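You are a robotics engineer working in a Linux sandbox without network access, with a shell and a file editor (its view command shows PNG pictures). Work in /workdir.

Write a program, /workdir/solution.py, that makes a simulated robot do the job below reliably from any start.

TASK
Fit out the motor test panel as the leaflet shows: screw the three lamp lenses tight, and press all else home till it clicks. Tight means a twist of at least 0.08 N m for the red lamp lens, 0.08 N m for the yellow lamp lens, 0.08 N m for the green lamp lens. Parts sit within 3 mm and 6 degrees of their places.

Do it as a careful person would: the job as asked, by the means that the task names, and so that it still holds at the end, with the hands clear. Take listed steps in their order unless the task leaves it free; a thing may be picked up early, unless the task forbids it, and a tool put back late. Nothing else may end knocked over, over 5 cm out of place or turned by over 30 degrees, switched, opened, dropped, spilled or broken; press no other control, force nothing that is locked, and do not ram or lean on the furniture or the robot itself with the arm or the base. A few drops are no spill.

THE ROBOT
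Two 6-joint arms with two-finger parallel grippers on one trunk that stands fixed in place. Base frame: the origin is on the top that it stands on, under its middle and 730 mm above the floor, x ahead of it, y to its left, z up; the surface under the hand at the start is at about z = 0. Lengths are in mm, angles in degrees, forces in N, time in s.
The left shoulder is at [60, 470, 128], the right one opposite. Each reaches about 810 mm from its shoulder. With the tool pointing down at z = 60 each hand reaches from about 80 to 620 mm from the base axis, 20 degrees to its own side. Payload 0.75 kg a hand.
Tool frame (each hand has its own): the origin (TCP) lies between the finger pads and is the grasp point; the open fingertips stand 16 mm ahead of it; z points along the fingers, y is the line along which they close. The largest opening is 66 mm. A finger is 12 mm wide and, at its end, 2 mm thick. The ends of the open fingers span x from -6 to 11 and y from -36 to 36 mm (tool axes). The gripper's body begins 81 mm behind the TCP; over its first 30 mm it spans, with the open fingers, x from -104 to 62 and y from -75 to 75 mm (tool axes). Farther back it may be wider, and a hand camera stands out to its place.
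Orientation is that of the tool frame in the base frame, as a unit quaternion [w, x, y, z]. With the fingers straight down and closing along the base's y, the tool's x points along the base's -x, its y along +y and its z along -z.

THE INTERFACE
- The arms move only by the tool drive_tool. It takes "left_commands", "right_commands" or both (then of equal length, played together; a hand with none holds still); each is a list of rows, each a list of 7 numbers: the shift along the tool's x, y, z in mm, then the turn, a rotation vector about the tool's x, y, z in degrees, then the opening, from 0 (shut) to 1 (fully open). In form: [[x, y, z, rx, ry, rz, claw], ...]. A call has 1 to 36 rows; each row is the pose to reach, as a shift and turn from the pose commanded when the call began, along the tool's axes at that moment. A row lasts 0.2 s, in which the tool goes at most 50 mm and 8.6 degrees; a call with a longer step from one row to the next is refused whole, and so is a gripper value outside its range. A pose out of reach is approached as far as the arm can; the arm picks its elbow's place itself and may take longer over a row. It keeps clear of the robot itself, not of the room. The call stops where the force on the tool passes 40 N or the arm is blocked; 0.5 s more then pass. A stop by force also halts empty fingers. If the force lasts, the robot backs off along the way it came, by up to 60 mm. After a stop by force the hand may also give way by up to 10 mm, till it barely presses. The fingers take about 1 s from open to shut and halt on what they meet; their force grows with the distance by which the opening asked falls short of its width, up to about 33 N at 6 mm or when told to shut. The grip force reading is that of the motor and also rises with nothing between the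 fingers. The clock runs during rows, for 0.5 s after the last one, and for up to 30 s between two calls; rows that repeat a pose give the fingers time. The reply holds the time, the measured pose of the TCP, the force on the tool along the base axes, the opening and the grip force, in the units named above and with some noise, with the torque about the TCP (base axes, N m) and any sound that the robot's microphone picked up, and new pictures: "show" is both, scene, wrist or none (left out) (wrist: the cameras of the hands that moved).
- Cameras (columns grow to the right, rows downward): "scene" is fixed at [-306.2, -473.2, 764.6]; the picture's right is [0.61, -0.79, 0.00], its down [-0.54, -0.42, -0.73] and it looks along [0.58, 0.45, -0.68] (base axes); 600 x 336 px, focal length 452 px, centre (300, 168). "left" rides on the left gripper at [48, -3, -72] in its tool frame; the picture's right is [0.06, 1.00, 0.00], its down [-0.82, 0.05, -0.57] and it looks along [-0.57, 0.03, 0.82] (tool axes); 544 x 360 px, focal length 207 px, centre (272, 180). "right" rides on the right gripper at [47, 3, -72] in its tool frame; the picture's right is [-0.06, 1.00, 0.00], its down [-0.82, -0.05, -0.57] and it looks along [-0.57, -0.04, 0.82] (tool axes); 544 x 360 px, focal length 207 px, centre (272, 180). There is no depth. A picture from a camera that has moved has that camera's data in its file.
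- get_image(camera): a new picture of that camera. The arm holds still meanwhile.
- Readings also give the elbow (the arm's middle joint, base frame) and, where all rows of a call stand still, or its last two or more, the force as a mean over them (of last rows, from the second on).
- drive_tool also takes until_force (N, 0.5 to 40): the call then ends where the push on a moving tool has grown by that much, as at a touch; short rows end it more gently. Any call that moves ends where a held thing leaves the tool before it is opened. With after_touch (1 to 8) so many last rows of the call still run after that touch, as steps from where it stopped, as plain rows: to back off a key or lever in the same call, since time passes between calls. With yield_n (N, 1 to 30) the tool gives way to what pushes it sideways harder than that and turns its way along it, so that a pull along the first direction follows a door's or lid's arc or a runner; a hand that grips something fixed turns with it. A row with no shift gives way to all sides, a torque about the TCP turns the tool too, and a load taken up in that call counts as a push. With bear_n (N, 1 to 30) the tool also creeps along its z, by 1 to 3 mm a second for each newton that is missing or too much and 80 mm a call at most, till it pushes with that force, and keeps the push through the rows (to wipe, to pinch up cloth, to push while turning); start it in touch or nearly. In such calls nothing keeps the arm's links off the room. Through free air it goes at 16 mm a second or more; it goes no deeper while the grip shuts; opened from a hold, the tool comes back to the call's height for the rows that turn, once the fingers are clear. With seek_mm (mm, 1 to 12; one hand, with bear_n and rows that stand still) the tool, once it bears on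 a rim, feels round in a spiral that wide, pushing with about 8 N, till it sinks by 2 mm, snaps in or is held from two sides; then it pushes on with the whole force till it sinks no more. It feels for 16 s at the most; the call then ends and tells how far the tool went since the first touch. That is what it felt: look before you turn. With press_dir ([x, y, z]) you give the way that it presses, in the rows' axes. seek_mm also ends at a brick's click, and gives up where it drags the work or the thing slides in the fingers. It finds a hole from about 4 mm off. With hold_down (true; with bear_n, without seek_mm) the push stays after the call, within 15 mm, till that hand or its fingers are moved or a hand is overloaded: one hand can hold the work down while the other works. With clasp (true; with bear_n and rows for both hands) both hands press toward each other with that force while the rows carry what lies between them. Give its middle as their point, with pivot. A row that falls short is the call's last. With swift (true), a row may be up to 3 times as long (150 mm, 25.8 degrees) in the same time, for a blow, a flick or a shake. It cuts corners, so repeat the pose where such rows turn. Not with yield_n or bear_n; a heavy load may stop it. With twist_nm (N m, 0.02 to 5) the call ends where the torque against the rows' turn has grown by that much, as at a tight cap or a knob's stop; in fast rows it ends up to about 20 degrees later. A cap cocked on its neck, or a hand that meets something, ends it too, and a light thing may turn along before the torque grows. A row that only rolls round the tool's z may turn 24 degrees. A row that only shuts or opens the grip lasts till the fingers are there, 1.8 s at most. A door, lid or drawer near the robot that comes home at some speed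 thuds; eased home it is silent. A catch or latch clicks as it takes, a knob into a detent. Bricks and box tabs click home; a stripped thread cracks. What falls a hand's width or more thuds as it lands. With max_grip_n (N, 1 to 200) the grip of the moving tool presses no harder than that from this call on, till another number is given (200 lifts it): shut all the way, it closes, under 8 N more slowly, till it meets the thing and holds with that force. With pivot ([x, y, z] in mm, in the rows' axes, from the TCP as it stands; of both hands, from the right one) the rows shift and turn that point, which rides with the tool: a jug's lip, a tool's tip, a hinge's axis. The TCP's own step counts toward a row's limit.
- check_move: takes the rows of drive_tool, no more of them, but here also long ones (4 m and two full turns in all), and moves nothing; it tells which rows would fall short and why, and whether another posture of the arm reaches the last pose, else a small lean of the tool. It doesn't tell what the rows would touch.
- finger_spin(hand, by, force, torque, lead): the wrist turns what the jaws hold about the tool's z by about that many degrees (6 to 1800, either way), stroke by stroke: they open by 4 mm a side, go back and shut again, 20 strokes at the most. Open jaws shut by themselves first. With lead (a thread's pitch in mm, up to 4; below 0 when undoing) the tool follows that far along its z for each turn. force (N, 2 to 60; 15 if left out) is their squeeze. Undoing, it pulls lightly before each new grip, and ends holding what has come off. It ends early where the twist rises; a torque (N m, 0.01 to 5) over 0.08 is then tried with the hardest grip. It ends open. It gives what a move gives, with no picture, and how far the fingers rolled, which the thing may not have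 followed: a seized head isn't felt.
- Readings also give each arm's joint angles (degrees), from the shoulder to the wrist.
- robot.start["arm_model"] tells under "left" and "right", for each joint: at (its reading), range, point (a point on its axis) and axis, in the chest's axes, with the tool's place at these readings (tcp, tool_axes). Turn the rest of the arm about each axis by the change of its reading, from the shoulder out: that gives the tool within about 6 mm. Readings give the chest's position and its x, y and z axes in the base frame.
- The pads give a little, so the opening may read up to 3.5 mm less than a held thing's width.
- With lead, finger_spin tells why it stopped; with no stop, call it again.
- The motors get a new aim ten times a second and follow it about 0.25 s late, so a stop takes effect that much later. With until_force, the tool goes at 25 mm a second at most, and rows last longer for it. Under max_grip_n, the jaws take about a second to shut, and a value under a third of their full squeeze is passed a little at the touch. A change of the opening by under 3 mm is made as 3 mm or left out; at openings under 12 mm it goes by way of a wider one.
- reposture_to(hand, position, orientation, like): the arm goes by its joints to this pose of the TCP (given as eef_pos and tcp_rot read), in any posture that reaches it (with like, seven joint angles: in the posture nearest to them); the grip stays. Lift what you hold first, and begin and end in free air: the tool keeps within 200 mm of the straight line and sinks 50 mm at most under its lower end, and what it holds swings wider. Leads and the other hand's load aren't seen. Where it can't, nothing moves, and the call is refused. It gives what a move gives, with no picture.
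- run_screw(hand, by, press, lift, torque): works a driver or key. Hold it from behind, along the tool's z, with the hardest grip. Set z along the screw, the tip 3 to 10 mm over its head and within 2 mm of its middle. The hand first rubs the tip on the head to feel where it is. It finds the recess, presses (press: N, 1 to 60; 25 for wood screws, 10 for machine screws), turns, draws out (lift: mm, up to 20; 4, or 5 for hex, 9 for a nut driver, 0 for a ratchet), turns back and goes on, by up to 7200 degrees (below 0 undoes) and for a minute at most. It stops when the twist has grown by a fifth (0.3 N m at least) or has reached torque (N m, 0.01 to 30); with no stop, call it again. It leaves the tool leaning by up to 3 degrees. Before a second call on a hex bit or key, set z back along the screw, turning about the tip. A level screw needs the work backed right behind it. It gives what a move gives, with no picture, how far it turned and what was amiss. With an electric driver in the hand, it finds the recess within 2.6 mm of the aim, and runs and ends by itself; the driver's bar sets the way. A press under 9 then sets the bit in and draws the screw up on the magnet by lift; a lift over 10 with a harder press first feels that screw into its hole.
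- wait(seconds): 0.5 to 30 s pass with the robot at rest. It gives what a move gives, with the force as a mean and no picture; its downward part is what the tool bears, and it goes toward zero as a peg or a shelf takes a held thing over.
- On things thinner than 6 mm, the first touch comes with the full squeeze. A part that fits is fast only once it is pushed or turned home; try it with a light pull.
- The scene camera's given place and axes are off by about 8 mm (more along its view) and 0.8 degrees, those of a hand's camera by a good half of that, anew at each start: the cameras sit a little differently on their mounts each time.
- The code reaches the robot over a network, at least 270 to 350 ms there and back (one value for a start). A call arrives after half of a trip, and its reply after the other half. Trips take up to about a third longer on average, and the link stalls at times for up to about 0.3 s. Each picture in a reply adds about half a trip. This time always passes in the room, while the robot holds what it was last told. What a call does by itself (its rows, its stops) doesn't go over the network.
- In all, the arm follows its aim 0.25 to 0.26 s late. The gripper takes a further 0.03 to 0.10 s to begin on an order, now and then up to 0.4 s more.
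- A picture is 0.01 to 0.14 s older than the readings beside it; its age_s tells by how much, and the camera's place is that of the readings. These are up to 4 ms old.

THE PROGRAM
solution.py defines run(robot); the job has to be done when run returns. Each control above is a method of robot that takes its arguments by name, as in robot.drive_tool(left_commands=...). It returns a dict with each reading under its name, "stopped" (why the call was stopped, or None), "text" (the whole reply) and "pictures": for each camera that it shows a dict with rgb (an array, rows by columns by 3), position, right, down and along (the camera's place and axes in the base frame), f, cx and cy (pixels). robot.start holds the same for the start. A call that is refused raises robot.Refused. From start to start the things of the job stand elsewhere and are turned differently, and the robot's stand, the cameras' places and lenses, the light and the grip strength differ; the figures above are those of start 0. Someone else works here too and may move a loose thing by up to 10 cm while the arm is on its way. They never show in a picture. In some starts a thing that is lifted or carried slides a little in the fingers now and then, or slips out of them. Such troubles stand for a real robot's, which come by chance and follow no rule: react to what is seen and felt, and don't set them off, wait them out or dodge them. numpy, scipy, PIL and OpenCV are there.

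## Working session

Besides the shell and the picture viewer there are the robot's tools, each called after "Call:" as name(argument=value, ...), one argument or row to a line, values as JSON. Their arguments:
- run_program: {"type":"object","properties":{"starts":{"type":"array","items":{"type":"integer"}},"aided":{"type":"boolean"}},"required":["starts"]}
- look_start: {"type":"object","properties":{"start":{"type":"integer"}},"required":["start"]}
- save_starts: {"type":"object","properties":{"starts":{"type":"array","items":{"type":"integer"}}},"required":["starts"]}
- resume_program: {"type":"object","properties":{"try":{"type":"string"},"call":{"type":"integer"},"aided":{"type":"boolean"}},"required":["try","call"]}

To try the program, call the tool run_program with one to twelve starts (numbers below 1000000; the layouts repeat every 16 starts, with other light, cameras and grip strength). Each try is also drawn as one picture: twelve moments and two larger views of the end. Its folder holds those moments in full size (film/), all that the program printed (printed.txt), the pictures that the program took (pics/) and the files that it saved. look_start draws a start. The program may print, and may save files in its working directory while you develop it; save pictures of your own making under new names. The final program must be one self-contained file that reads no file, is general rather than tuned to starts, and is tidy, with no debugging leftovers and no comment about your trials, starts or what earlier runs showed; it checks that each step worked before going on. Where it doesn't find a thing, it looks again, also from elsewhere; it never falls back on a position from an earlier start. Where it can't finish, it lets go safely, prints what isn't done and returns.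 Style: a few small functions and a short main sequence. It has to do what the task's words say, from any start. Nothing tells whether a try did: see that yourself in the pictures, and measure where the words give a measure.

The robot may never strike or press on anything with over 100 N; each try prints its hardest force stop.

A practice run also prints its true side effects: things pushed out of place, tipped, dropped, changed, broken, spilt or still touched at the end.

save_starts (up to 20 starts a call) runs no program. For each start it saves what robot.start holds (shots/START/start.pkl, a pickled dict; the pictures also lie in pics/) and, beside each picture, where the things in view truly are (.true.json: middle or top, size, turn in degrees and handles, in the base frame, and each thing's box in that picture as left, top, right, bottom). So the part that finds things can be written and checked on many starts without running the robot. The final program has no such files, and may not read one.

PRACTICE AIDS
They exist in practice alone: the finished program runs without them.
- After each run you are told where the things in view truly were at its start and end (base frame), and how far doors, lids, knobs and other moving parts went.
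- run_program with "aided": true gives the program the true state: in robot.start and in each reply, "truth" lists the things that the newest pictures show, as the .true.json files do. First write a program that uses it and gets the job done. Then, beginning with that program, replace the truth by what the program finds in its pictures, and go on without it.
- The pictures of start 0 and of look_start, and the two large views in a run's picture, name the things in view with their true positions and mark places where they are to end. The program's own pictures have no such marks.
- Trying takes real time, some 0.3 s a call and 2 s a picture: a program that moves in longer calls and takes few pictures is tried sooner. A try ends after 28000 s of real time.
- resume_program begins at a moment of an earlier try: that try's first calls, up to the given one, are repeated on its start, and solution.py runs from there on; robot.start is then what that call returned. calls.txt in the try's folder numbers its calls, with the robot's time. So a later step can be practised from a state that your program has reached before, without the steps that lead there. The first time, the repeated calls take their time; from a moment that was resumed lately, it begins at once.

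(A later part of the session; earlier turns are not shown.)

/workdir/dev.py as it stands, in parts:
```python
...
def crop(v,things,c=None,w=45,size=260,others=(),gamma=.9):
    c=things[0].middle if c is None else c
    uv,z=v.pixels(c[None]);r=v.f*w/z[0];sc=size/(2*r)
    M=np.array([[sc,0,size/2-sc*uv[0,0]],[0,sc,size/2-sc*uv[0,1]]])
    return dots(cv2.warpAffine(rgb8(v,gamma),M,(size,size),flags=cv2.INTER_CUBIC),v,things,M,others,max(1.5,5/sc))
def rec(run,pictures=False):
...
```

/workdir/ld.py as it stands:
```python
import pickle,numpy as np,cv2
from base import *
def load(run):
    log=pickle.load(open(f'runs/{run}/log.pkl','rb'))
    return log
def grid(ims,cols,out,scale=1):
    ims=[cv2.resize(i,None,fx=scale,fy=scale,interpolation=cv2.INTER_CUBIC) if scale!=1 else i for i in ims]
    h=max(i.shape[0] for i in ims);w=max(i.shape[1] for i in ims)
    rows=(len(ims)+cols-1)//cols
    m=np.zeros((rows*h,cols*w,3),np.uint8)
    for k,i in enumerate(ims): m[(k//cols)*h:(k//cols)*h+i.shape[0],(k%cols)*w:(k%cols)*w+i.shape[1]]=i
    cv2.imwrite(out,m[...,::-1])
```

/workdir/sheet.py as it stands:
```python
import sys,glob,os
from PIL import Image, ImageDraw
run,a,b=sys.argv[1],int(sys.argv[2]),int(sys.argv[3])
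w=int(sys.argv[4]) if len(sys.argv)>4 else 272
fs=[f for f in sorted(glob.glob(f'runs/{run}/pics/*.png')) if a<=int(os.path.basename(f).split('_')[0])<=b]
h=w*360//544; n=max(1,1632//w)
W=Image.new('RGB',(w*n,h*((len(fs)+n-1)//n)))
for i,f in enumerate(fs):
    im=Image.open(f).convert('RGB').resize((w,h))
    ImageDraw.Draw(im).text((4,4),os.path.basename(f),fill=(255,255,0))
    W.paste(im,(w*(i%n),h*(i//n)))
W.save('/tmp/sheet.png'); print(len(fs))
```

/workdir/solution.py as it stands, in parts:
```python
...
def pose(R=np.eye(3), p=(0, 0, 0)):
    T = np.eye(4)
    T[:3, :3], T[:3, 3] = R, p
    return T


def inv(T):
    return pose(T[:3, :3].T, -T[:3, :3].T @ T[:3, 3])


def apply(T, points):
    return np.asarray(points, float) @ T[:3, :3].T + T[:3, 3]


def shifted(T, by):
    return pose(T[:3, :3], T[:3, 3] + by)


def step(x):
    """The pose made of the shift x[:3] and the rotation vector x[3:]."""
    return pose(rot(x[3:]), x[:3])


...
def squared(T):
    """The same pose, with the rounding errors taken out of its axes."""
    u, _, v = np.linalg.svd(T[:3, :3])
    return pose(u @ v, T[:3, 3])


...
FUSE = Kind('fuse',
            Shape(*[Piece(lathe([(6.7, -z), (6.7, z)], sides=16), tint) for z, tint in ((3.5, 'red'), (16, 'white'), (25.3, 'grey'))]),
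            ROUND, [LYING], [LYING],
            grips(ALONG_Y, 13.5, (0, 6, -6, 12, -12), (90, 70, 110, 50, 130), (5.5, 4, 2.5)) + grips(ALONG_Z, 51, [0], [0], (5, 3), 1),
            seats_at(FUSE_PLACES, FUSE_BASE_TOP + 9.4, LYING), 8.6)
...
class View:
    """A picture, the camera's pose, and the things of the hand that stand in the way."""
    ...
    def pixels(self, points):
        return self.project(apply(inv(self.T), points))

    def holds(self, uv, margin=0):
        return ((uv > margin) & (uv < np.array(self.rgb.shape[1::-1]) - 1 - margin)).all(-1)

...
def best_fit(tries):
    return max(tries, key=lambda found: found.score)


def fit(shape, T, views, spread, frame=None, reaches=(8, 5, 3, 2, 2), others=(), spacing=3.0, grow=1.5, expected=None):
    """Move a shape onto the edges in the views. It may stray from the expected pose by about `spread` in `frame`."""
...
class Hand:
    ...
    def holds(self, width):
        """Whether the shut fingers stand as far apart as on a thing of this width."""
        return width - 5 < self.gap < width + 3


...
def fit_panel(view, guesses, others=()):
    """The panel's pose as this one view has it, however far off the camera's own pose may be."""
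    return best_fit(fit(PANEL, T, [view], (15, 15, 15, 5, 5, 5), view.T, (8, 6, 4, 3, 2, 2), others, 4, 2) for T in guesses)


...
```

View /tmp/z130.png

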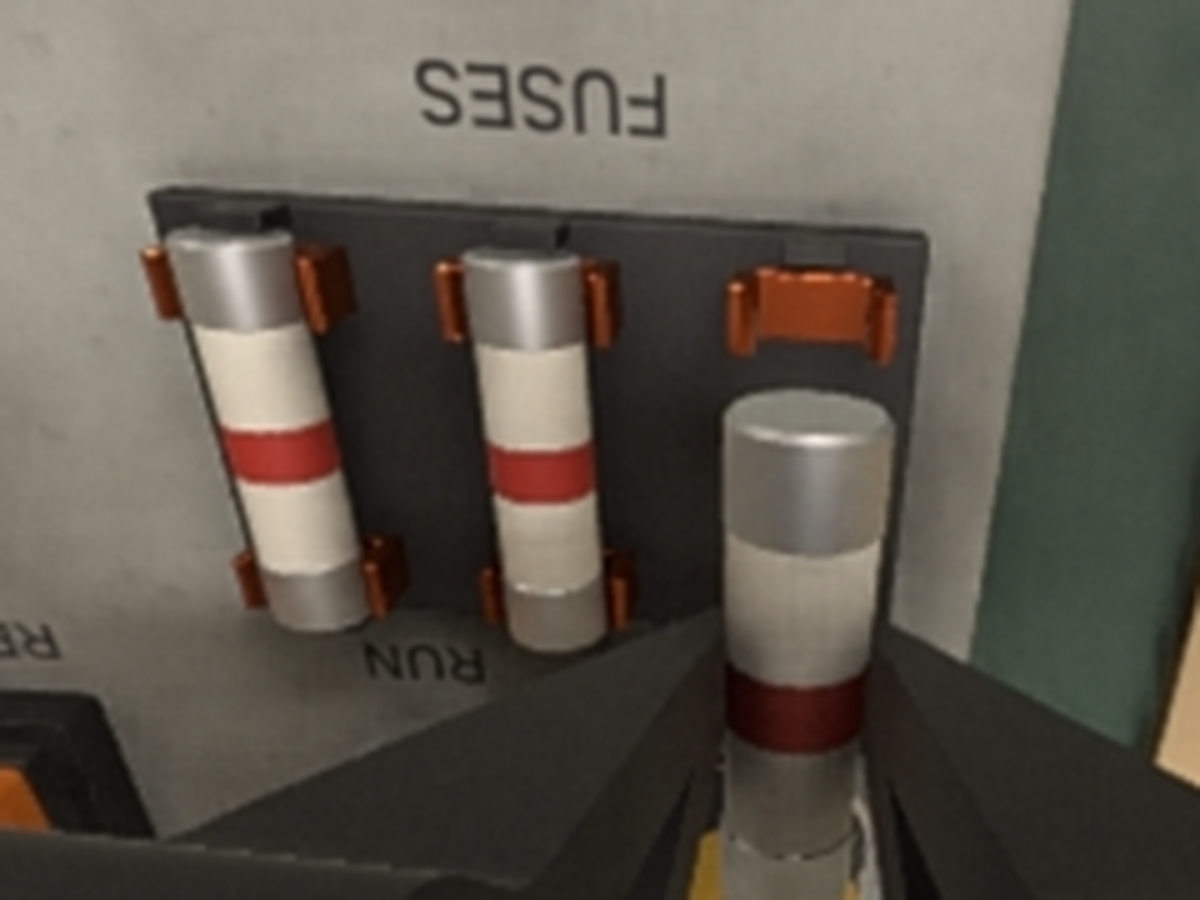

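View /tmp/sheet.png

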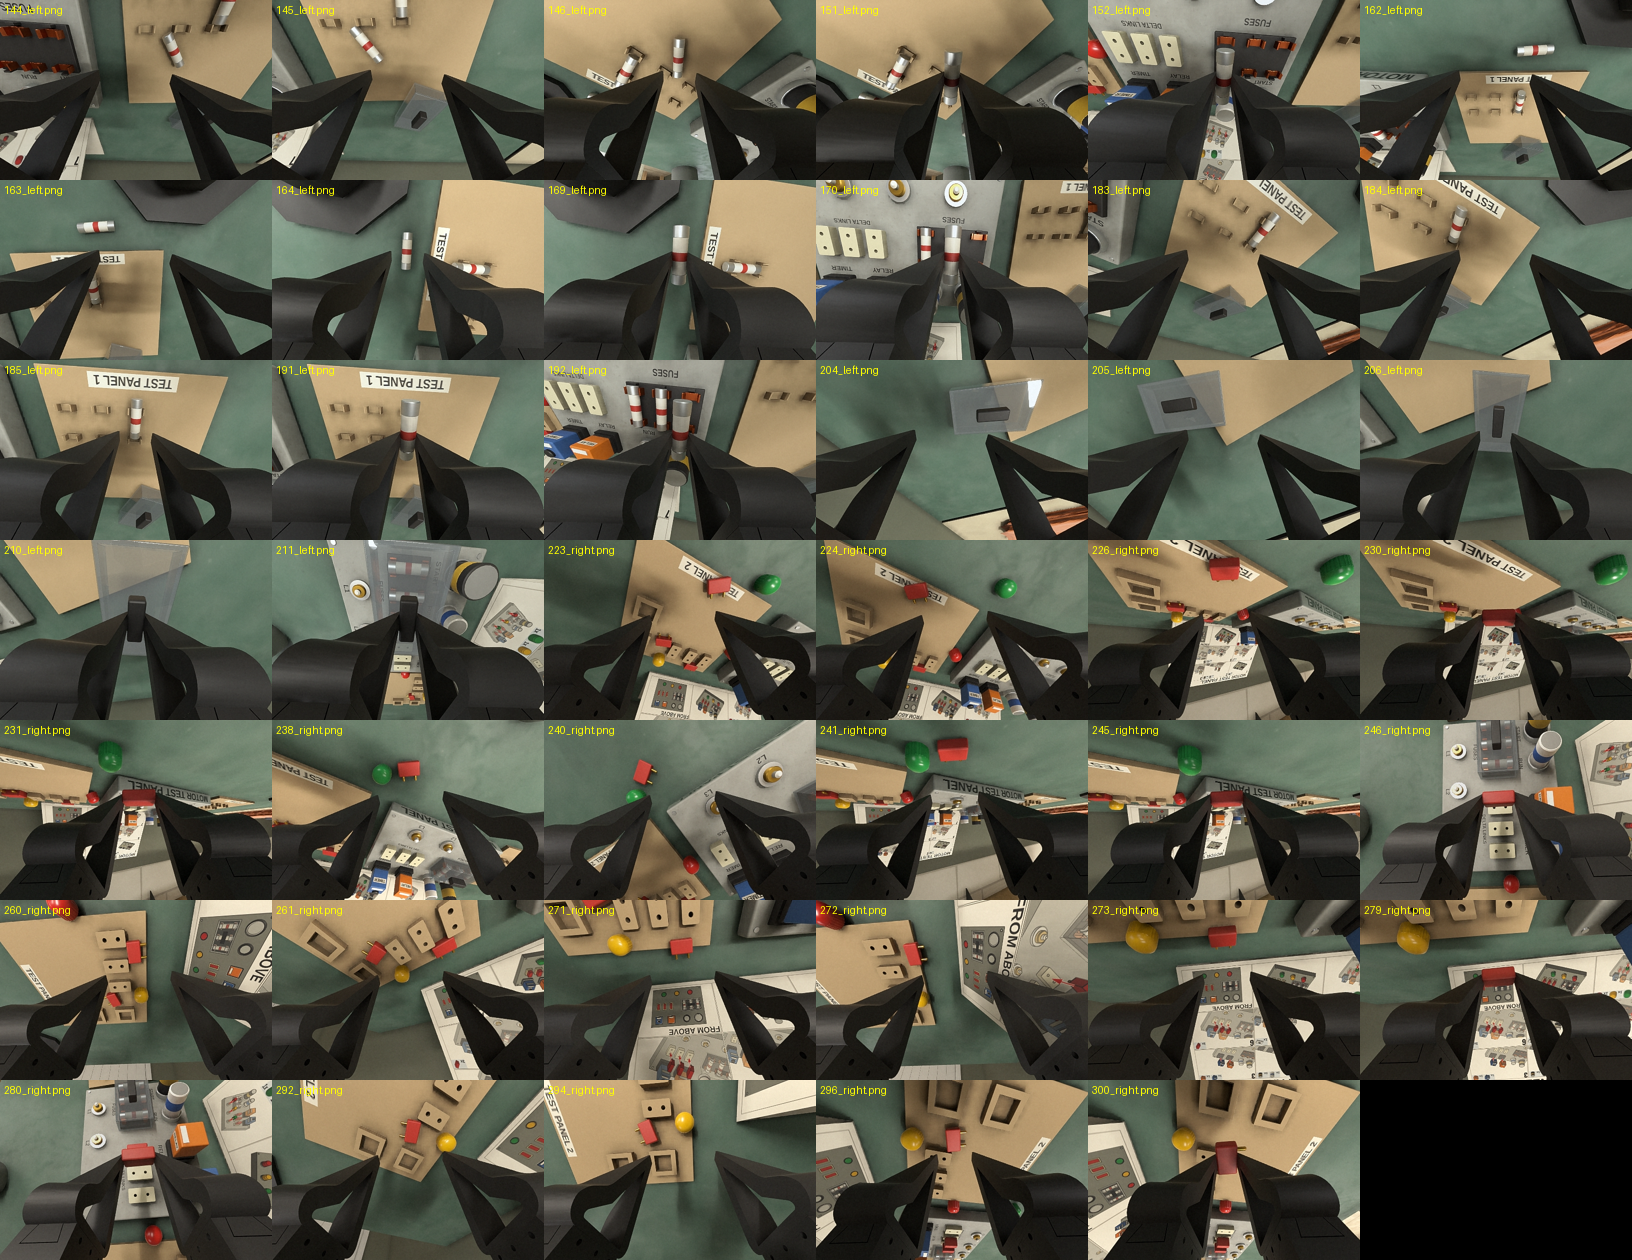

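```bash
cd /workdir; sed -n 130,160p src/d_parts.py; cat src/e_fit.py; sed -n 1,78p src/g_find.py; cat runs/019_start130/pics/234_left.json; cat a13.py
```

```text
                seats_at([place], LAMP_DISC_TOP), 5.8)


BLACK_CAPACITOR = capacitor('black capacitor', capacitor_shape(17.8, 59.6, (26.7, 45.1), 'yellow', 'dark', 'light'), RING_PLACES[0])
WHITE_CAPACITOR = capacitor('white capacitor', capacitor_shape(15, 51.7, (23.6, 38.1), 'blue', 'white', None), RING_PLACES[1])
RELAY = relay('orange relay', relay_shape('orange'), RELAY_PLACES[0])
TIMER = relay('blue timer', relay_shape('blue', Piece(lathe([(7.2, 44), (7.2, 47.9)], (5, 0), 16), 'dark')), RELAY_PLACES[1])
FUSE = Kind('fuse',
            Shape(*[Piece(lathe([(6.7, -z), (6.7, z)], sides=16), tint) for z, tint in ((3.5, 'red'), (16, 'white'), (25.3, 'grey'))]),
            ROUND, [LYING], [LYING],
            grips(ALONG_Y, 13.5, (0, 6, -6, 12, -12), (90, 70, 110, 50, 130), (5.5, 4, 2.5)) + grips(ALONG_Z, 51, [0], [0], (5, 3), 1),
            seats_at(FUSE_PLACES, FUSE_BASE_TOP + 9.4, LYING), 8.6)
COVER = Kind('fuse cover',
             Shape(Piece(box((-6.5, -20, 27), (6.5, 20, 43.2), 2), 'dark'), Piece(box((-32.2, -54.1, 0), (32.2, 54.1, 28)), 'smoky')),
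             HALF_TURN, [UPRIGHT], [UPRIGHT], grips(ALONG_X, 13, [37], (0, 20, -20, 35, -35), [6]),
             seats_at(FUSE_PLACES[1:2], PANEL_TOP), 5.5)
LINK = Kind('link plug', Shape(Piece(box((-15.7, -6.5, 0), (15.7, 6.5, 19.3), 1.2), 'red'), *pins(LINK_PINS)), HALF_TURN,
            [FLAT, UPRIGHT, LYING, OVERTURNED], [FLAT],
            grips(ALONG_X, 31.5, (10, 13), LEANS + [180, 135, -135], (7, 4.5, 3, 1)) + grips(ALONG_Y, 13, [10], LEANS, (7, 4.5), 0.3)
            + grips(ALONG_Z, 19.3, [9.7], (0, 20, -20, 180, 160, -160), (3, 1), 1),
            seats_at(LINK_PLACES, SOCKET_TOP), 9)
LENSES = [lens(tint, place) for tint, place in zip(('red', 'yellow', 'green'), LAMP_PLACES)]
LEAFLET_ORDER = [BLACK_CAPACITOR, WHITE_CAPACITOR, RELAY, TIMER, FUSE, COVER, LINK, *LENSES]


# ---------------------------------------------------------------- fitting shapes to the edges in pictures
TINTS = {
    'red': (0.04, 0.30, lambda r, g, b: r - g - np.maximum(g - b, 0)),
    'orange': (0.07, 0.18, lambda r, g, b: np.minimum(r - g, g - b)),
    'yellow': (0.06, 0.18, lambda r, g, b: np.minimum(r, g) - b - 0.6 * np.maximum(r - g, 0)),
    'green': (0.04, 0.18, lambda r, g, b: g - np.maximum(r, b)),
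    'blue': (0.0, 0.12, lambda r, g, b: b - np.maximum(r, g)),
    'brass': (0.06, 0.26, lambda r, g, b: (r + g) / 2 - b),
    'tan': (-0.02, 0.10, lambda r, g, b: r - b)}


def tint_level(tint, rgb):
    """A number that is higher inside a piece of this tint than around it."""
    r, g, b = rgb[..., 0], rgb[..., 1], rgb[..., 2]
    total = r + g + b + 24
    if tint in TINTS:
        low, high, chroma = TINTS[tint]
        return np.clip((chroma(r, g, b) / total - low) / (high - low), 0, 1)
    if tint in ('dark', 'light'):
        return np.log(total / 300) * (0.8 if tint == 'light' else -0.8)
    if tint == 'smoky':
        return 10 * (b - np.maximum(r, g)) / total - 0.3 * np.log(total / 300)
    least = np.minimum(np.minimum(r, g), b)
    colour = (np.maximum(np.maximum(r, g), b) - least) / total
    return 1 - 7 * colour if tint == 'grey' else np.log((least + 8) / 100) - 3 * colour


class View:
    """A picture, the camera's pose, and the things of the hand that stand in the way."""

    def __init__(self, picture, T, in_hand=(), balance=1.0):
        self.picture, self.T, self.in_hand, self.levels = picture, T, list(in_hand), {}
        self.rgb, self.balance = np.asarray(picture['rgb'], np.float32), np.float32(balance)
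        self.f, self.centre = picture['f'], np.array([picture['cx'], picture['cy']]) - 0.5

    def project(self, points):
        """Pixels and depths of points that are given in the camera's axes."""
        return points[..., :2] / np.maximum(points[..., 2:], 1) * self.f + self.centre, points[..., 2]

    def pixels(self, points):
        return self.project(apply(inv(self.T), points))

    def holds(self, uv, margin=0):
        return ((uv > margin) & (uv < np.array(self.rgb.shape[1::-1]) - 1 - margin)).all(-1)

    def colours(self, uv, tint=None):
        """The colours at a table of pixels, or the smoothed level of one tint."""
        if tint and tint not in self.levels:
            self.levels[tint] = cv2.GaussianBlur(tint_level(tint, self.rgb * self.balance), (0, 0), 1.0)
        image = self.levels[tint] if tint else self.rgb
        found = cv2.remap(image, uv.astype(np.float32), None, cv2.INTER_LINEAR, borderMode=cv2.BORDER_REPLICATE)
        return found if tint else found * self.balance

    def hidden(self, points, others=(), grow=1.5):
        """Which points are behind the hand or behind one of the other things."""
        out = np.zeros(len(points), bool)
        for thing in [*self.in_hand, *others]:
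            out |= thing.hides(self.T[:3, 3], points, grow)
        return out

    def shows(self, points, others=()):
        return self.holds(self.pixels(points)[0], 3) & ~self.hidden(points, others)


def outline(shape, T, view, others=(), spacing=3.0, grow=1.5):
    """Points on the visible outlines of a shape, their outward normals in the picture, and where they come from."""
    to_camera = inv(view.T) @ T
    eye = inv(to_camera)[:3, 3]
    found = []
    for k, piece in enumerate(shape):
        if piece.tint is None or (piece.facing is not None and unit(eye - piece.middle) @ piece.facing < 0.2):
            continue
        uv, depth = view.project(apply(to_camera, piece.points))
        front = np.flatnonzero(depth > 5)
        if len(front) < 3:
            continue
        a = front[cv2.convexHull(uv[front].astype(np.float32), returnPoints=False)[:, 0]]
        b = np.roll(a, -1)
        along = uv[b] - uv[a]
        run = np.r_[0, np.cumsum(np.minimum(np.linalg.norm(along, axis=1), 300))]
        at = np.arange(0.5, int(np.clip(run[-1] / spacing, 8, 400))) * run[-1] / int(np.clip(run[-1] / spacing, 8, 400))
        i = np.minimum(np.searchsorted(run, at, 'right') - 1, len(a) - 1)
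        w = (at - run[i]) / (run[i + 1] - run[i] + 1e-9)
        points = piece.points[a[i]] + w[:, None] * (piece.points[b[i]] - piece.points[a[i]])
        found.append(np.c_[points, unit(along[i]) @ [[0, -1], [1, 0]], np.full(len(i), k), a[i], b[i], w])
    found = np.vstack(found) if found else np.zeros((0, 9))
    found = found[view.holds(view.project(apply(to_camera, found[:, :3]))[0], 3)]
    found = found[~shape.blocks(eye, found[:, :3], -0.25, found[:, 5])]
    return found[~view.hidden(apply(T, found[:, :3]), others, grow)]


def find_edges(shape, samples, uv, view, reach):
    """For each outline point: how far out along its normal the picture's edge lies, and how clear that edge is."""
    t = np.arange(-reach - 2.5, reach + 2.6, 0.5)
    rgb = view.colours(uv[:, None] + t[:, None] * samples[:, None, 3:5])
    tints = shape.tints[samples[:, 5].astype(int)]
    level = np.zeros(rgb.shape[:2])
    for tint in set(tints):
        level[tints == tint] = tint_level(tint, rgb[tints == tint])
    drop = (level[:, :-6] + level[:, 1:-5] - level[:, 5:-1] - level[:, 6:])[:, 2:-2] / 2
    best = np.argmax(np.sqrt(np.clip(drop, 0, 1)) * (1 - 0.5 * (t[5:-5] / (reach + 1)) ** 2), 1)
    rows = np.arange(len(uv))[:, None]
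    near = rgb[rows, best[:, None] + np.arange(1, 10)]
    slope = np.einsum('nsc,nc->ns', near[:, :-1] - near[:, 1:], unit(near[:, 1] - near[:, -2]))
    slope = np.maximum(slope - 0.25 * slope.max(1, keepdims=True), 0) + 1e-6
    fine = slope @ np.arange(-1.75, 2, 0.5) / slope.sum(1)
    return t[5 + best] + fine, np.clip((drop[rows[:, 0], best] - 0.06) / 0.25, 0, 1)


class Fit:
    """A fitted pose; `match` is the share of its outline that lies on edges, `known` its information matrix."""

    def __init__(self, T, match=0.0, count=0, known=np.zeros((6, 6))):
        self.T, self.match, self.count, self.known = T, match, count, known
        self.score = (match - 0.4) * count


def best_fit(tries):
    return max(tries, key=lambda found: found.score)


def fit(shape, T, views, spread, frame=None, reaches=(8, 5, 3, 2, 2), others=(), spacing=3.0, grow=1.5, expected=None):
    """Move a shape onto the edges in the views. It may stray from the expected pose by about `spread` in `frame`."""
    expected = T if expected is None else expected
    frame = pose(p=expected[:3, 3]) if frame is None else frame
    prior = np.diag(1 / np.asarray(spread, float) ** 2)
    for reach in reaches:
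        rows, gaps, clear = [], [], []
        for view in views:
            samples = outline(shape, T, view, others, spacing, grow)
            if not len(samples):
                continue
            world = apply(T, samples[:, :3])
            uv, depth = view.pixels(world)
            gap, sure = find_edges(shape, samples, uv, view, reach)
            normal = np.c_[samples[:, 3:5], -((uv - view.centre) * samples[:, 3:5]).sum(1) / view.f] * (view.f / depth)[:, None]
            normal = normal @ view.T[:3, :3].T @ frame[:3, :3]
            rows.append(np.c_[normal, np.radians(np.cross(apply(inv(frame), world), normal))])
            gaps.append(gap)
            clear.append(sure)
        if sum(map(len, gaps)) < 6:
            return Fit(T)
        J, gap, clear = np.vstack(rows), np.concatenate(gaps), np.concatenate(clear)
        strayed, x = unstep(inv(frame) @ T @ inv(expected) @ frame), np.zeros(6)
        for width in reach * np.array([0.6, 0.4, 0.25, 0.25]):
            weight = clear / (1 + ((gap - J @ x) / width) ** 2) ** 2 / (0.35 * reach) ** 2
            known = J.T @ (J * weight[:, None])
            x = np.linalg.solve(known + prior, J.T @ (weight * gap) - prior @ strayed)
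        T = squared(frame @ step(x) @ inv(frame) @ T)
    return Fit(T, np.mean(np.minimum(2 * clear, 1) * np.exp(-(gap - J @ x) ** 2 / 1.5)), len(gap), known)


def slide(shape, T, views, reach, others=(), spacing=3.0, steps=6):
    """The level shift of a shape that puts most of its outline on edges: the score and the shifted pose."""
    shifts = np.linspace(-reach, reach, 2 * steps + 1)
    shifts = np.array(list(itertools.product(shifts, shifts, [0])))
    score = np.zeros(len(shifts))
    for view in views:
        samples = outline(shape, T, view, others, spacing)
        uv = view.project(apply(inv(view.T) @ T, samples[:, :3])[:, None] + shifts @ view.T[:3, :3])[0]
        tints = shape.tints[samples[:, 5].astype(int)]
        for tint in set(tints):
            at, out = uv[tints == tint], 2 * samples[tints == tint, None, 3:5]
            score += (np.clip((view.colours(at - out, tint) - view.colours(at + out, tint)) / 0.3, -1, 1) - 0.25).sum(0)
    return score.max(), shifted(T, shifts[score.argmax()])


# ---------------------------------------------------------------- finding things in pictures
def levelled(T):
    """The nearest pose that stands flat on the table."""
    return pose(rot(np.degrees(np.arctan2(T[1, 0], T[0, 0])) * Z), T[:3, 3] * (1, 1, 0))


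def hunt(shape, xs, ys, yaws, views, others=()):
    """The likeliest level poses of a large thing, anywhere in these ranges."""
    starts = itertools.product(np.arange(xs[0] + 30, xs[1] + 30, 60), np.arange(ys[0] + 30, ys[1] + 30, 60), yaws)
    slid = [slide(shape, pose(rot(yaw * Z), (x, y, 0)), views, 30, others, spacing=9, steps=7) for x, y, yaw in starts]
    return [T for _, T in sorted(slid, key=lambda tried: -tried[0])[:4]]


def fit_level(shape, guesses, views, others=()):
    return best_fit(fit(shape, T, views, (15, 15, 0.01, 0.01, 0.01, 6), None, (10, 7, 4, 3, 2), others, 6, 4) for T in guesses)


def fit_panel(view, guesses, others=()):
    """The panel's pose as this one view has it, however far off the camera's own pose may be."""
    return best_fit(fit(PANEL, T, [view], (15, 15, 15, 5, 5, 5), view.T, (8, 6, 4, 3, 2, 2), others, 4, 2) for T in guesses)


def spots(view, tint, height):
    """Places at this height where the view shows a patch of a tint, each with its area."""
    level = tint_level(tint, cv2.blur(view.rgb, (2, 2)) * view.balance)
    _, _, stats, middles = cv2.connectedComponentsWithStats((level > (0.45 if tint in TINTS else 0.4)).astype(np.uint8))
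    rays = np.c_[(middles[1:] - 0.5 - view.centre) / view.f, np.ones(len(middles) - 1)] @ view.T[:3, :3].T
    depth = (height - view.T[2, 3]) / np.minimum(rays[:, 2], -1e-3)
    areas = stats[1:, cv2.CC_STAT_AREA] * (depth / view.f) ** 2
    good = (areas > 25) & (areas < 4500) & (unit(rays)[:, 2] < -0.55)
    return (view.T[:3, 3] + rays * depth[:, None])[good], areas[good]


def best_views(views, place, others, count):
    """The views that show the surroundings of a place best: from near, from above and with little in the way."""
    ring, ranked = place + [(0, 0, 6), (16, 0, 6), (-16, 0, 6), (0, 16, 6), (0, -16, 6)], []
    for view in views:
        way, shown = view.T[:3, 3] - place, view.shows(ring, others).sum()
        if shown >= 4 and unit(way)[2] > 0.45:
            ranked.append((np.linalg.norm(way) * (1.8 - 0.16 * shown) / unit(way)[2], view))
    return [view for _, view in sorted(ranked, key=lambda entry: entry[0])[:count]]


def fit_part(kind, T, views, others, spread=(5, 5, 4, 12, 12, 15)):
    return fit(kind.shape, T, views, spread, pose(p=apply(T, kind.shape.middle)), (5, 4, 3, 2, 2), others, 2.5)


def search(kind, place, floor, views, others, guesses=()):
    """The best fit of a part whose tinted piece lies near a place, in whatever way it may be lying. It should rest on something."""
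    space, tries = Space(others), [fit_part(kind, T, views, others) for T in guesses]
    for R in kind.attitudes:
        slid = []
        for yaw in [0] if kind.round and abs(R[2, 2]) > 0.9 else range(0, 360, 20):
            T = pose(rot(yaw * Z) @ R)
            T[2, 3] = floor - apply(T, kind.shape.corners)[:, 2].min()
            tinted, ray = apply(T, kind.shape[0].middle), place - views[0].T[:3, 3]
            T[:2, 3] = (place + ray * (tinted[2] - place[2]) / ray[2] - tinted)[:2]
            slid.append(slide(kind.shape, T, views[:2], 9, others, steps=4))
        tries += [fit_part(kind, T, views, others) for _, T in sorted(slid, key=lambda tried: -tried[0])[:3]]
    afloat = {found: max(space.above(apply(found.T, kind.shape.corners), 0).min() - 2.5, 0) for found in tries}
    return max(tries, key=lambda found: found.score - 0.03 * found.count * afloat[found])


def tinted_share(shape, T, views, others):
    """How much of a shape's first piece has its proper tint in the views."""
    points, levels = skin(shape[0].points, 3), []
    for view in views:
        shown = ~shape.blocks(apply(inv(T), view.T[:3, 3]), points, -0.25) & view.shows(apply(T, points), others)
        levels += list(view.colours(view.pixels(apply(T, points))[0][None], shape[0].tint)[0][shown])
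    return np.sum(np.array(levels) > 0.3) / (len(levels) + 5)


def rested(shape, T):
    """A fitted pose, lifted out of the table or a board if it came out a little too low."""
    lowest = apply(T, shape.corners)[:, 2].min()
    return shifted(T, ((BOARD_TOP if 6 < lowest < BOARD_TOP else max(lowest, 0)) - lowest) * Z)


{"position": [233.1, 158.8, 187.7], "right": [-0.0611, 0.9977, -0.0293], "down": [0.8081, 0.0667, 0.5853], "along": [0.5859, 0.012, -0.8103], "f": 206.6, "cx": 272.0, "cy": 180.0, "age_s": 0.117}from dev import *
for run in sys.argv[1:]:
    r=rec(run); last={}; s=''
    for i,(n,a,x) in enumerate(r):
        for t in x.get('truth') or []:
            if 'board' in t['name'] or 'leaflet' in t['name']:
                c=(*t['centre'][:2],t['yaw'])
                if t['name'] not in last or np.abs(np.subtract(c,last[t['name']])).max()>1.5:
                    last[t['name']]=c; s+=' | %d %s %.0f,%.0f,%.0f'%(i,t['name'][:5],*c)
    print(run,s)
    print('     ',[l for l in open('runs/%s/notes.txt'%run) if ' survey ' in l][0].replace('array','').replace(', -0. ','').replace(', 0. ','').strip())
```

```bash
cd /workdir; cat > m1.py <<'E'
# measure the fuses' lie relative to the panel in the hand-camera pictures of a run
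import sys,glob,os,json,re
import numpy as np
from PIL import Image
from solution import *
from multiprocessing import Pool
PAN={120:(330,50),121:(280,-50),122:(330,150),123:(330,50),130:(280,50),131:(330,0),132:(330,50),133:(280,100),134:(280,0),135:(330,0),136:(330,50),137:(280,-50),138:(330,150),139:(330,50)}
def load(f):
    j=json.load(open(f[:-4]+'.json')); j['rgb']=np.array(Image.open(f).convert('RGB'))
    T=squared(pose(np.array([j['right'],j['down'],j['along']]).T,j['position']))
    return View(j,T)
def one(a):
    f,c=a
    v=load(f); P=pose(p=(*c,0))
    mid=apply(P,np.array([0,74,48.]))
    uv,d=v.pixels(mid[None])
    if not(v.holds(uv,30)[0] and 0<d[0]<230 and uv[0,1]<150): return
    g=[v.T@step(np.r_[0,0,0,a,b,0])@inv(v.T)@P for a in (-4,0,4) for b in (-4,0,4)]
    p=fit_panel(v,g)
    out=f'{os.path.basename(f)} panel {p.match:.2f}'
    for s in FUSE.seats:
        T=p.T@s
        r=best_fit(fit(FUSE.shape,shifted(T,z*Z),[v],(2,1,2,6,6,6),pose(p.T[:3,:3],T[:3,3]),(3,3,2,2,2),(),1.5) for z in (0,2))
        rel=inv(p.T)@r.T; ax=rel[:3,2]*np.sign(rel[0,2])
        out+=f' | m{r.match:.2f} d{np.round(rel[:3,3]-s[:3,3],1)} tilt {np.degrees(np.arcsin(ax[2])):.1f} yaw {np.degrees(np.arctan2(ax[1],ax[0])):.1f}' if r.match>0.45 else ' | -'
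    return out
if __name__=='__main__':
  for run in sys.argv[1:]:
    c=PAN[int(run.split('start')[1])]
    print(run)
    with Pool(8) as pool:
        for o in pool.map(one,[(f,c) for f in sorted(glob.glob(f'runs/{run}/pics/*.png')) if '_scene' not in f and int(os.path.basename(f).split('_')[0])>140]):
            if o and 'tilt' in o: print('  ',o)
E
python3 m1.py 019_start130 019_start136
```

```text
019_start130
   185_left.png panel 0.48 | m0.50 d[-0.8  0.3  2.9] tilt -2.7 yaw -0.4 | - | -
   234_left.png panel 0.48 | m0.71 d[-0.7  0.3  1.5] tilt 0.4 yaw 0.3 | m0.79 d[-1.3  0.6  4.5] tilt 0.1 yaw -0.1 | -
019_start136
   192_left.png panel 0.29 | - | m0.53 d[-1.7 -0.6 -0. ] tilt 4.8 yaw 5.7 | -
```

```bash
cd /workdir; python3 - <<'E'
from PIL import Image
im=Image.open('runs/019_start136/pics/192_left.png').convert('RGB').crop((130,10,350,175)).resize((1200,900),Image.LANCZOS)
im.save('/tmp/z136.png')
E
python3 sheet.py 019_start136 540 700 408; sed -n 150,190p runs/019_start136/calls.txt | tr '\n' ';'
```

```text
18
150 424.3 s drive_tool;151 426.4 s drive_tool;152 428.2 s drive_tool;153 429.8 s drive_tool;154 431.4 s drive_tool;155 433.4 s drive_tool;156 436.4 s drive_tool;157 438.9 s drive_tool;158 440.5 s drive_tool;159 442.5 s drive_tool;160 444.2 s drive_tool;161 445.8 s drive_tool;162 447.4 s drive_tool;163 449.0 s drive_tool;164 451.0 s drive_tool;165 452.4 s drive_tool;166 454.4 s drive_tool;167 457.9 s drive_tool;168 460.0 s drive_tool;169 464.2 s drive_tool;170 466.1 s drive_tool;171 467.9 s drive_tool;172 469.3 s drive_tool;173 471.3 s drive_tool;174 475.7 s drive_tool;175 478.2 s drive_tool;176 480.2 s drive_tool;177 482.0 s drive_tool;178 483.6 s drive_tool;179 485.2 s drive_tool;180 486.8 s drive_tool;181 488.8 s drive_tool;182 490.2 s drive_tool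;183 492.1 s drive_tool;184 497.7 s drive_tool;185 500.3 s drive_tool;186 502.4 s drive_tool;187 506.7 s drive_tool;188 508.6 s drive_tool;189 510.6 s drive_tool;190 512.2 s drive_tool;
```

View /tmp/z136.png

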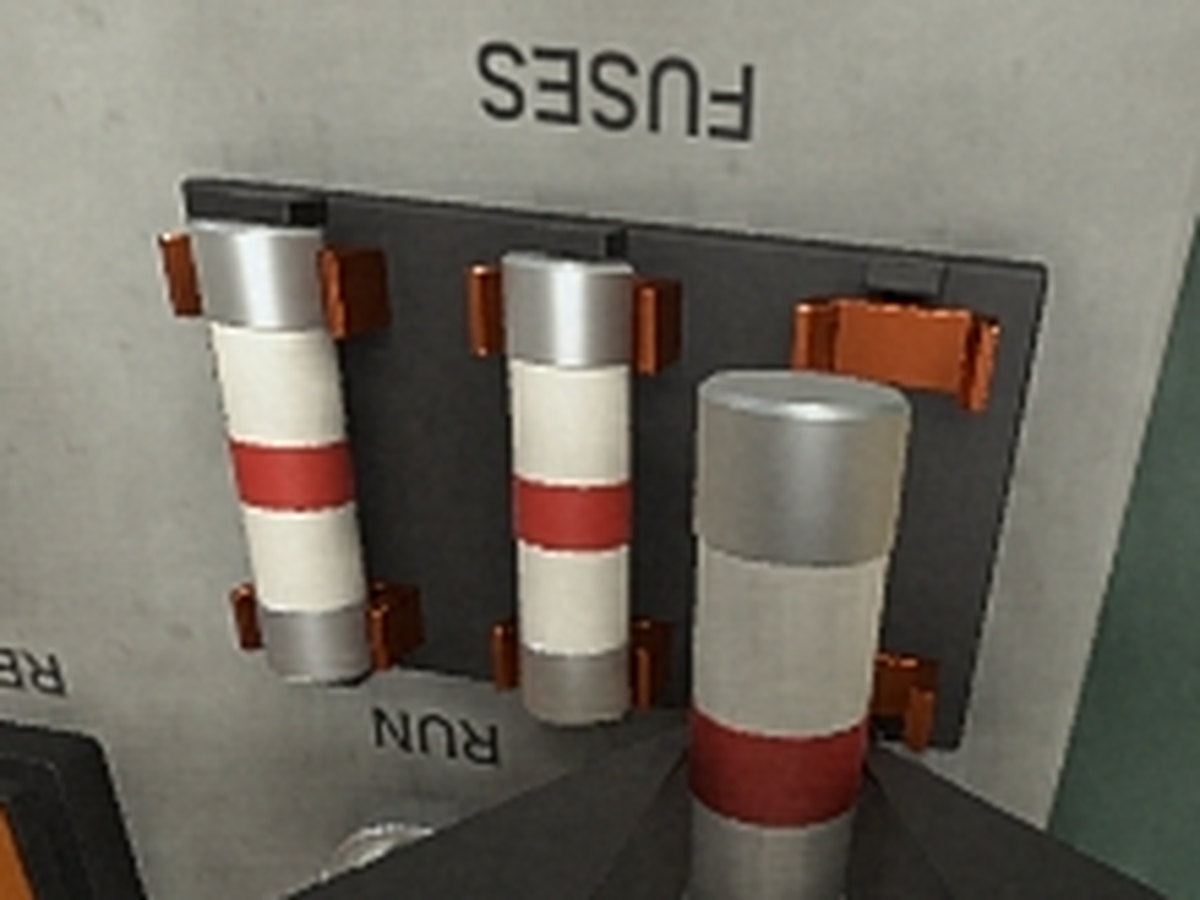

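View /tmp/sheet.png

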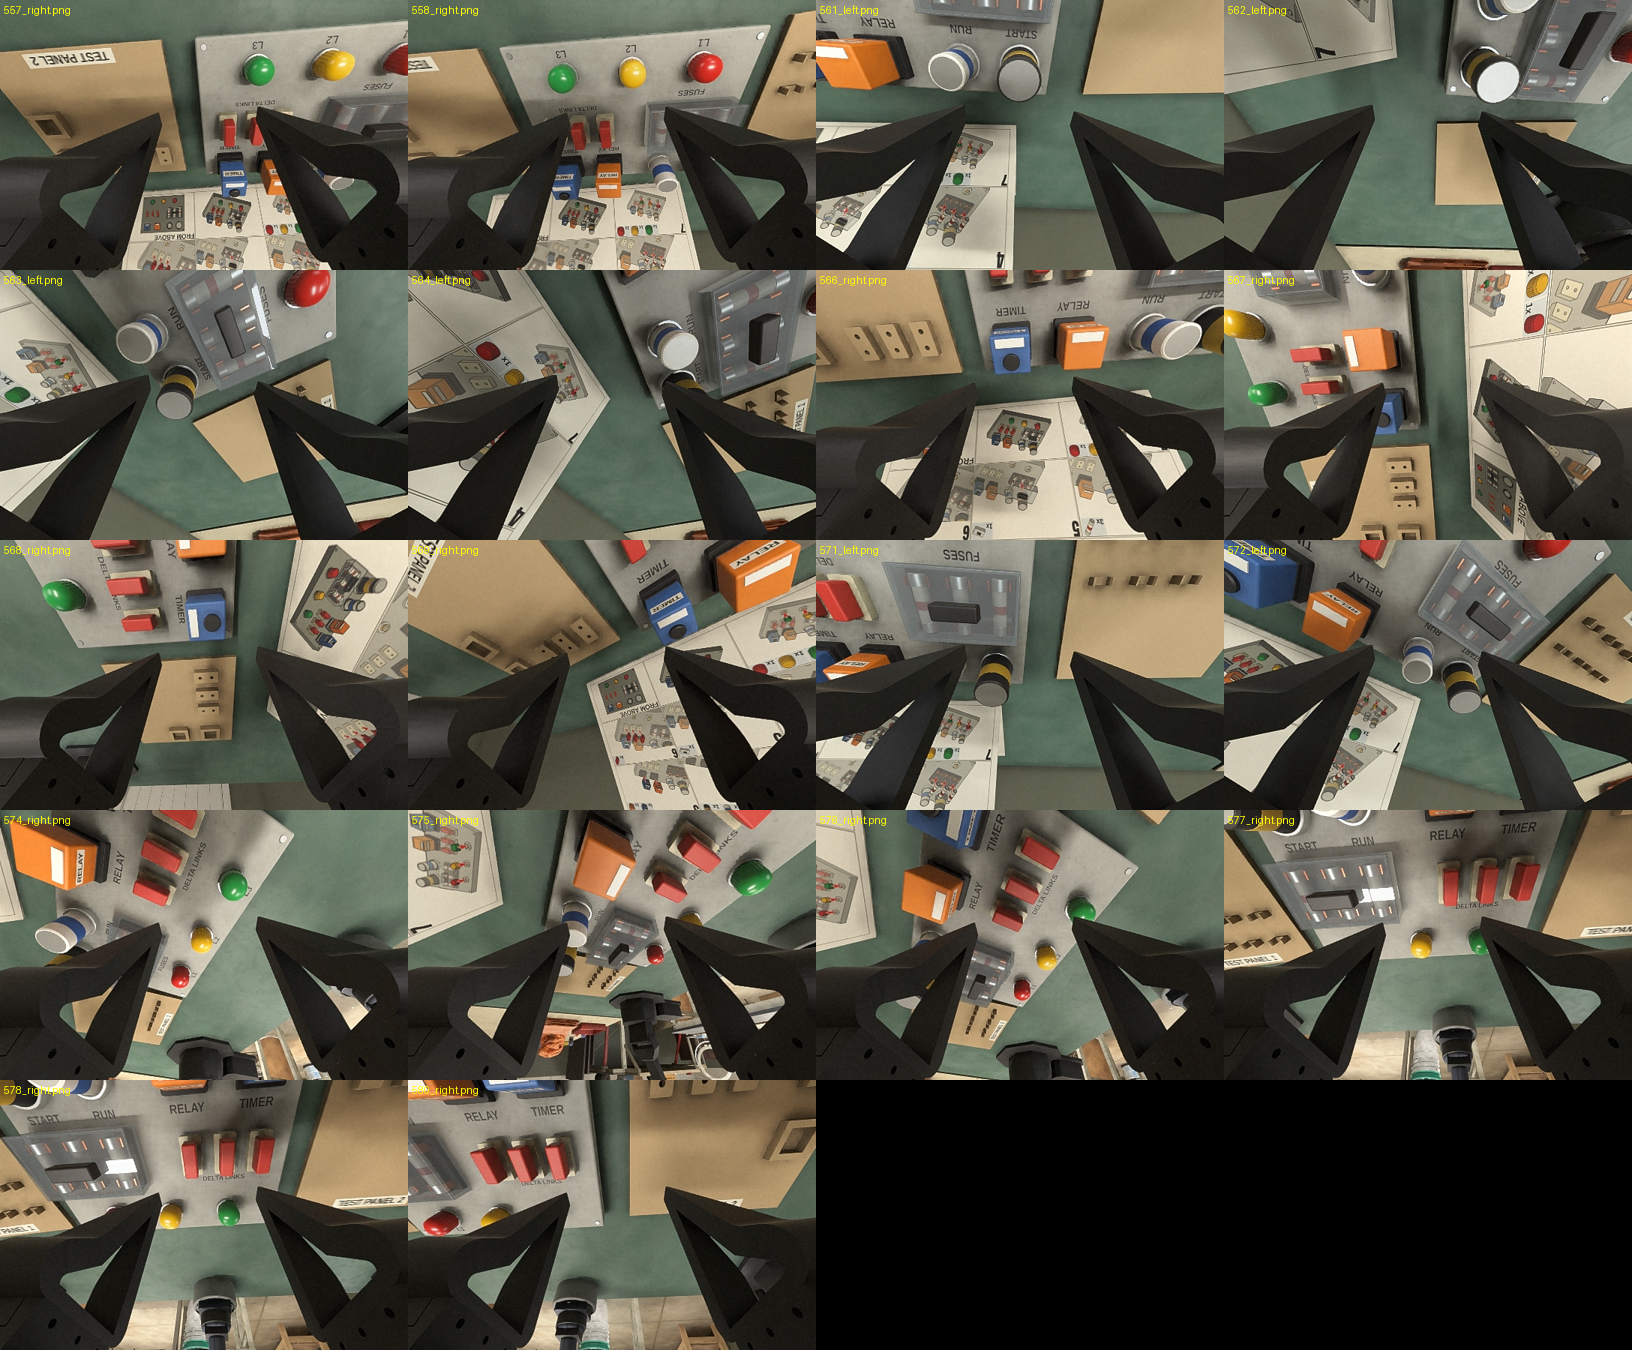

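```bash
cd /workdir; cat dev.py | head -40; ls a*.py; cat a10.py; python3 - <<'E'
import sys
sys.argv=['x']
from dev import *
r=rec('017_start106')
for n,a,x in r[::-1]:
    if x.get('truth'):
        for t in x['truth']:
            if 'fuse' in t['name']: print(t)
        break
E
```

```text
"""development helpers: loads the src parts into one namespace"""
import glob,pickle,os,sys,time,json
_src=''.join(open(f).read() for f in sorted(glob.glob('/workdir/src/[a-y]_*.py')))
open('/workdir/_all.py','w').write(_src)
exec(compile(_src,'/workdir/_all.py','exec'),globals())
from ld import grid,load
np.set_printoptions(suppress=True,precision=2,linewidth=200)
def rgb8(v,gamma=1.): return np.clip(255*(np.clip(v.rgb*v.balance,0,255)/255)**gamma,0,255).astype(np.uint8)
def dots(im,v,things,M,others=(),spacing=1.5):
    for t in things:
        s=outline(t.shape,t.T,v,[o for o in others if o is not t],spacing=spacing)
        if not len(s): continue
        u,_=v.pixels(apply(t.T,s[:,:3]));g,su=find_edges(t.shape,s,u,v,2)
        for p,a,b in zip(u@M[:,:2].T+M[:,2],g,su): cv2.circle(im,tuple(np.round(p).astype(int)),1,(0,255,255) if abs(a)<.8 and b>.3 else (255,0,255),-1)
    return im
def draw(v,things,scale=2,gamma=.9,others=()):
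    M=np.array([[scale,0,(scale-1)/2],[0,scale,(scale-1)/2]],float)
    return dots(cv2.warpAffine(rgb8(v,gamma),M,(int(544*scale),int(360*scale)),flags=cv2.INTER_CUBIC),v,things,M,others,5/scale)
def crop(v,things,c=None,w=45,size=260,others=(),gamma=.9):
    c=things[0].middle if c is None else c
    uv,z=v.pixels(c[None]);r=v.f*w/z[0];sc=size/(2*r)
    M=np.array([[sc,0,size/2-sc*uv[0,0]],[0,sc,size/2-sc*uv[0,1]]])
    return dots(cv2.warpAffine(rgb8(v,gamma),M,(size,size),flags=cv2.INTER_CUBIC),v,things,M,others,max(1.5,5/sc))
def rec(run,pictures=False):
    f=open('/workdir/runs/%s/rec.pkl'%run,'rb');out=[]
    while True:
        try: n,a,r=pickle.load(f)
        except EOFError: return out
        if isinstance(r,dict):
            if pictures:
                for p in r['pictures'].values(): p['rgb']=cv2.imdecode(p['rgb'],1)
            out.append((n,a,r))
def notes_pic(run,lo,hi,out='v/a.png',cols=7):
    fs=[f for f in sorted(glob.glob('/workdir/runs/%s/n/*.jpg'%run)) if lo<=int(os.path.basename(f)[:4])<=hi]
    grid([cv2.imread(f)[...,::-1] for f in fs],cols,out)
def top_view(B,c,w=90,size=420,tools=(),apart=()):
    sp=Space(B.things(*apart));im=np.zeros((size,size,3),np.uint8)+(60,90,70);sc=size/(2*w)
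    px=lambda P:np.round(np.c_[size/2-(P[:,1]-c[1])*sc,size/2-(P[:,0]-c[0])*sc]).astype(np.int32)
    im=im.astype(np.uint8);ps=[(apply(t.T,t.shape[k].points),t) for t in B.things() for k in t.shape.solids]
    for P,t in sorted(ps,key=lambda x:x[0][:,2].max()):
a1.py
a10.py
a11.py
a12.py
a13.py
a2.py
a3.py
a4.py
a5.py
a6.py
a7.py
a8.py
a9.py
from dev import *
import glob
PL={'black capacitor':[(72,105)],'white capacitor':[(72,45)],'orange relay':[(72,-35)],'blue timer':[(72,-100)],'fuse cover':[(0,74)],'fuse':FUSE_PLACES,'link':LINK_PLACES,'red lamp':[(-72,75)],'yellow lamp':[(-72,0)],'green lamp':[(-72,-75)]}
for run in sorted(sum([glob.glob('runs/%s*'%a) for a in sys.argv[1:]],[])):
    r=rec(run[5:]); last={}
    for n,a,x in r:
        for t in x.get('truth') or []: last[t['name']]=t
    if run==sorted(glob.glob('runs/%s*'%sys.argv[1]))[0] and 0: print(list(last))
    p=[t for k,t in last.items() if 'panel' in k][0]
    s=''
    for k,t in last.items():
        key=next((q for q in PL if q in k),None)
        if not key or 'board' in k or 'holder' in k: continue
        d=np.array(t['centre'][:2])-p['centre'][:2]
        off=min(np.linalg.norm(d-q) for q in np.array(PL[key]))
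        tilt=t.get('tilt',0); tilt=abs(90-tilt) if key=='fuse' else tilt
        s+=' %s:%.0f/%.0f/%d'%(key[:3],off,t['centre'][2],tilt)
    print(run[5:],p['yaw'],s)
{'name': 'cartridge fuse', 'centre': [330.0, 260.0, 48.0], 'size': [14.0, 51.0, 14.0], 'yaw': -90.0, 'tilt': 18, 'foot_top_z': [39.0, 57.0]}
{'name': 'cartridge fuse', 'centre': [330.0, 224.0, 48.0], 'size': [14.0, 51.0, 14.0], 'yaw': -90.0, 'tilt': 22, 'foot_top_z': [39.0, 57.0]}
{'name': 'cartridge fuse', 'centre': [330.0, 188.0, 48.0], 'size': [14.0, 51.0, 14.0], 'yaw': -90.0, 'tilt': 4, 'foot_top_z': [41.0, 56.0]}
{'name': 'fuse cover', 'centre': [330.0, 224.0, 54.0], 'size': [109.0, 65.0, 43.0], 'yaw': -90.0, 'tilt': 0, 'foot_top_z': [32.0, 75.0]}
{'name': 'fuse board', 'centre': [315.0, 457.0, 12.0], 'size': [230.0, 220.0, 23.0], 'yaw': -86.0, 'tilt': 0, 'foot_top_z': [0.0, 23.0]}
```

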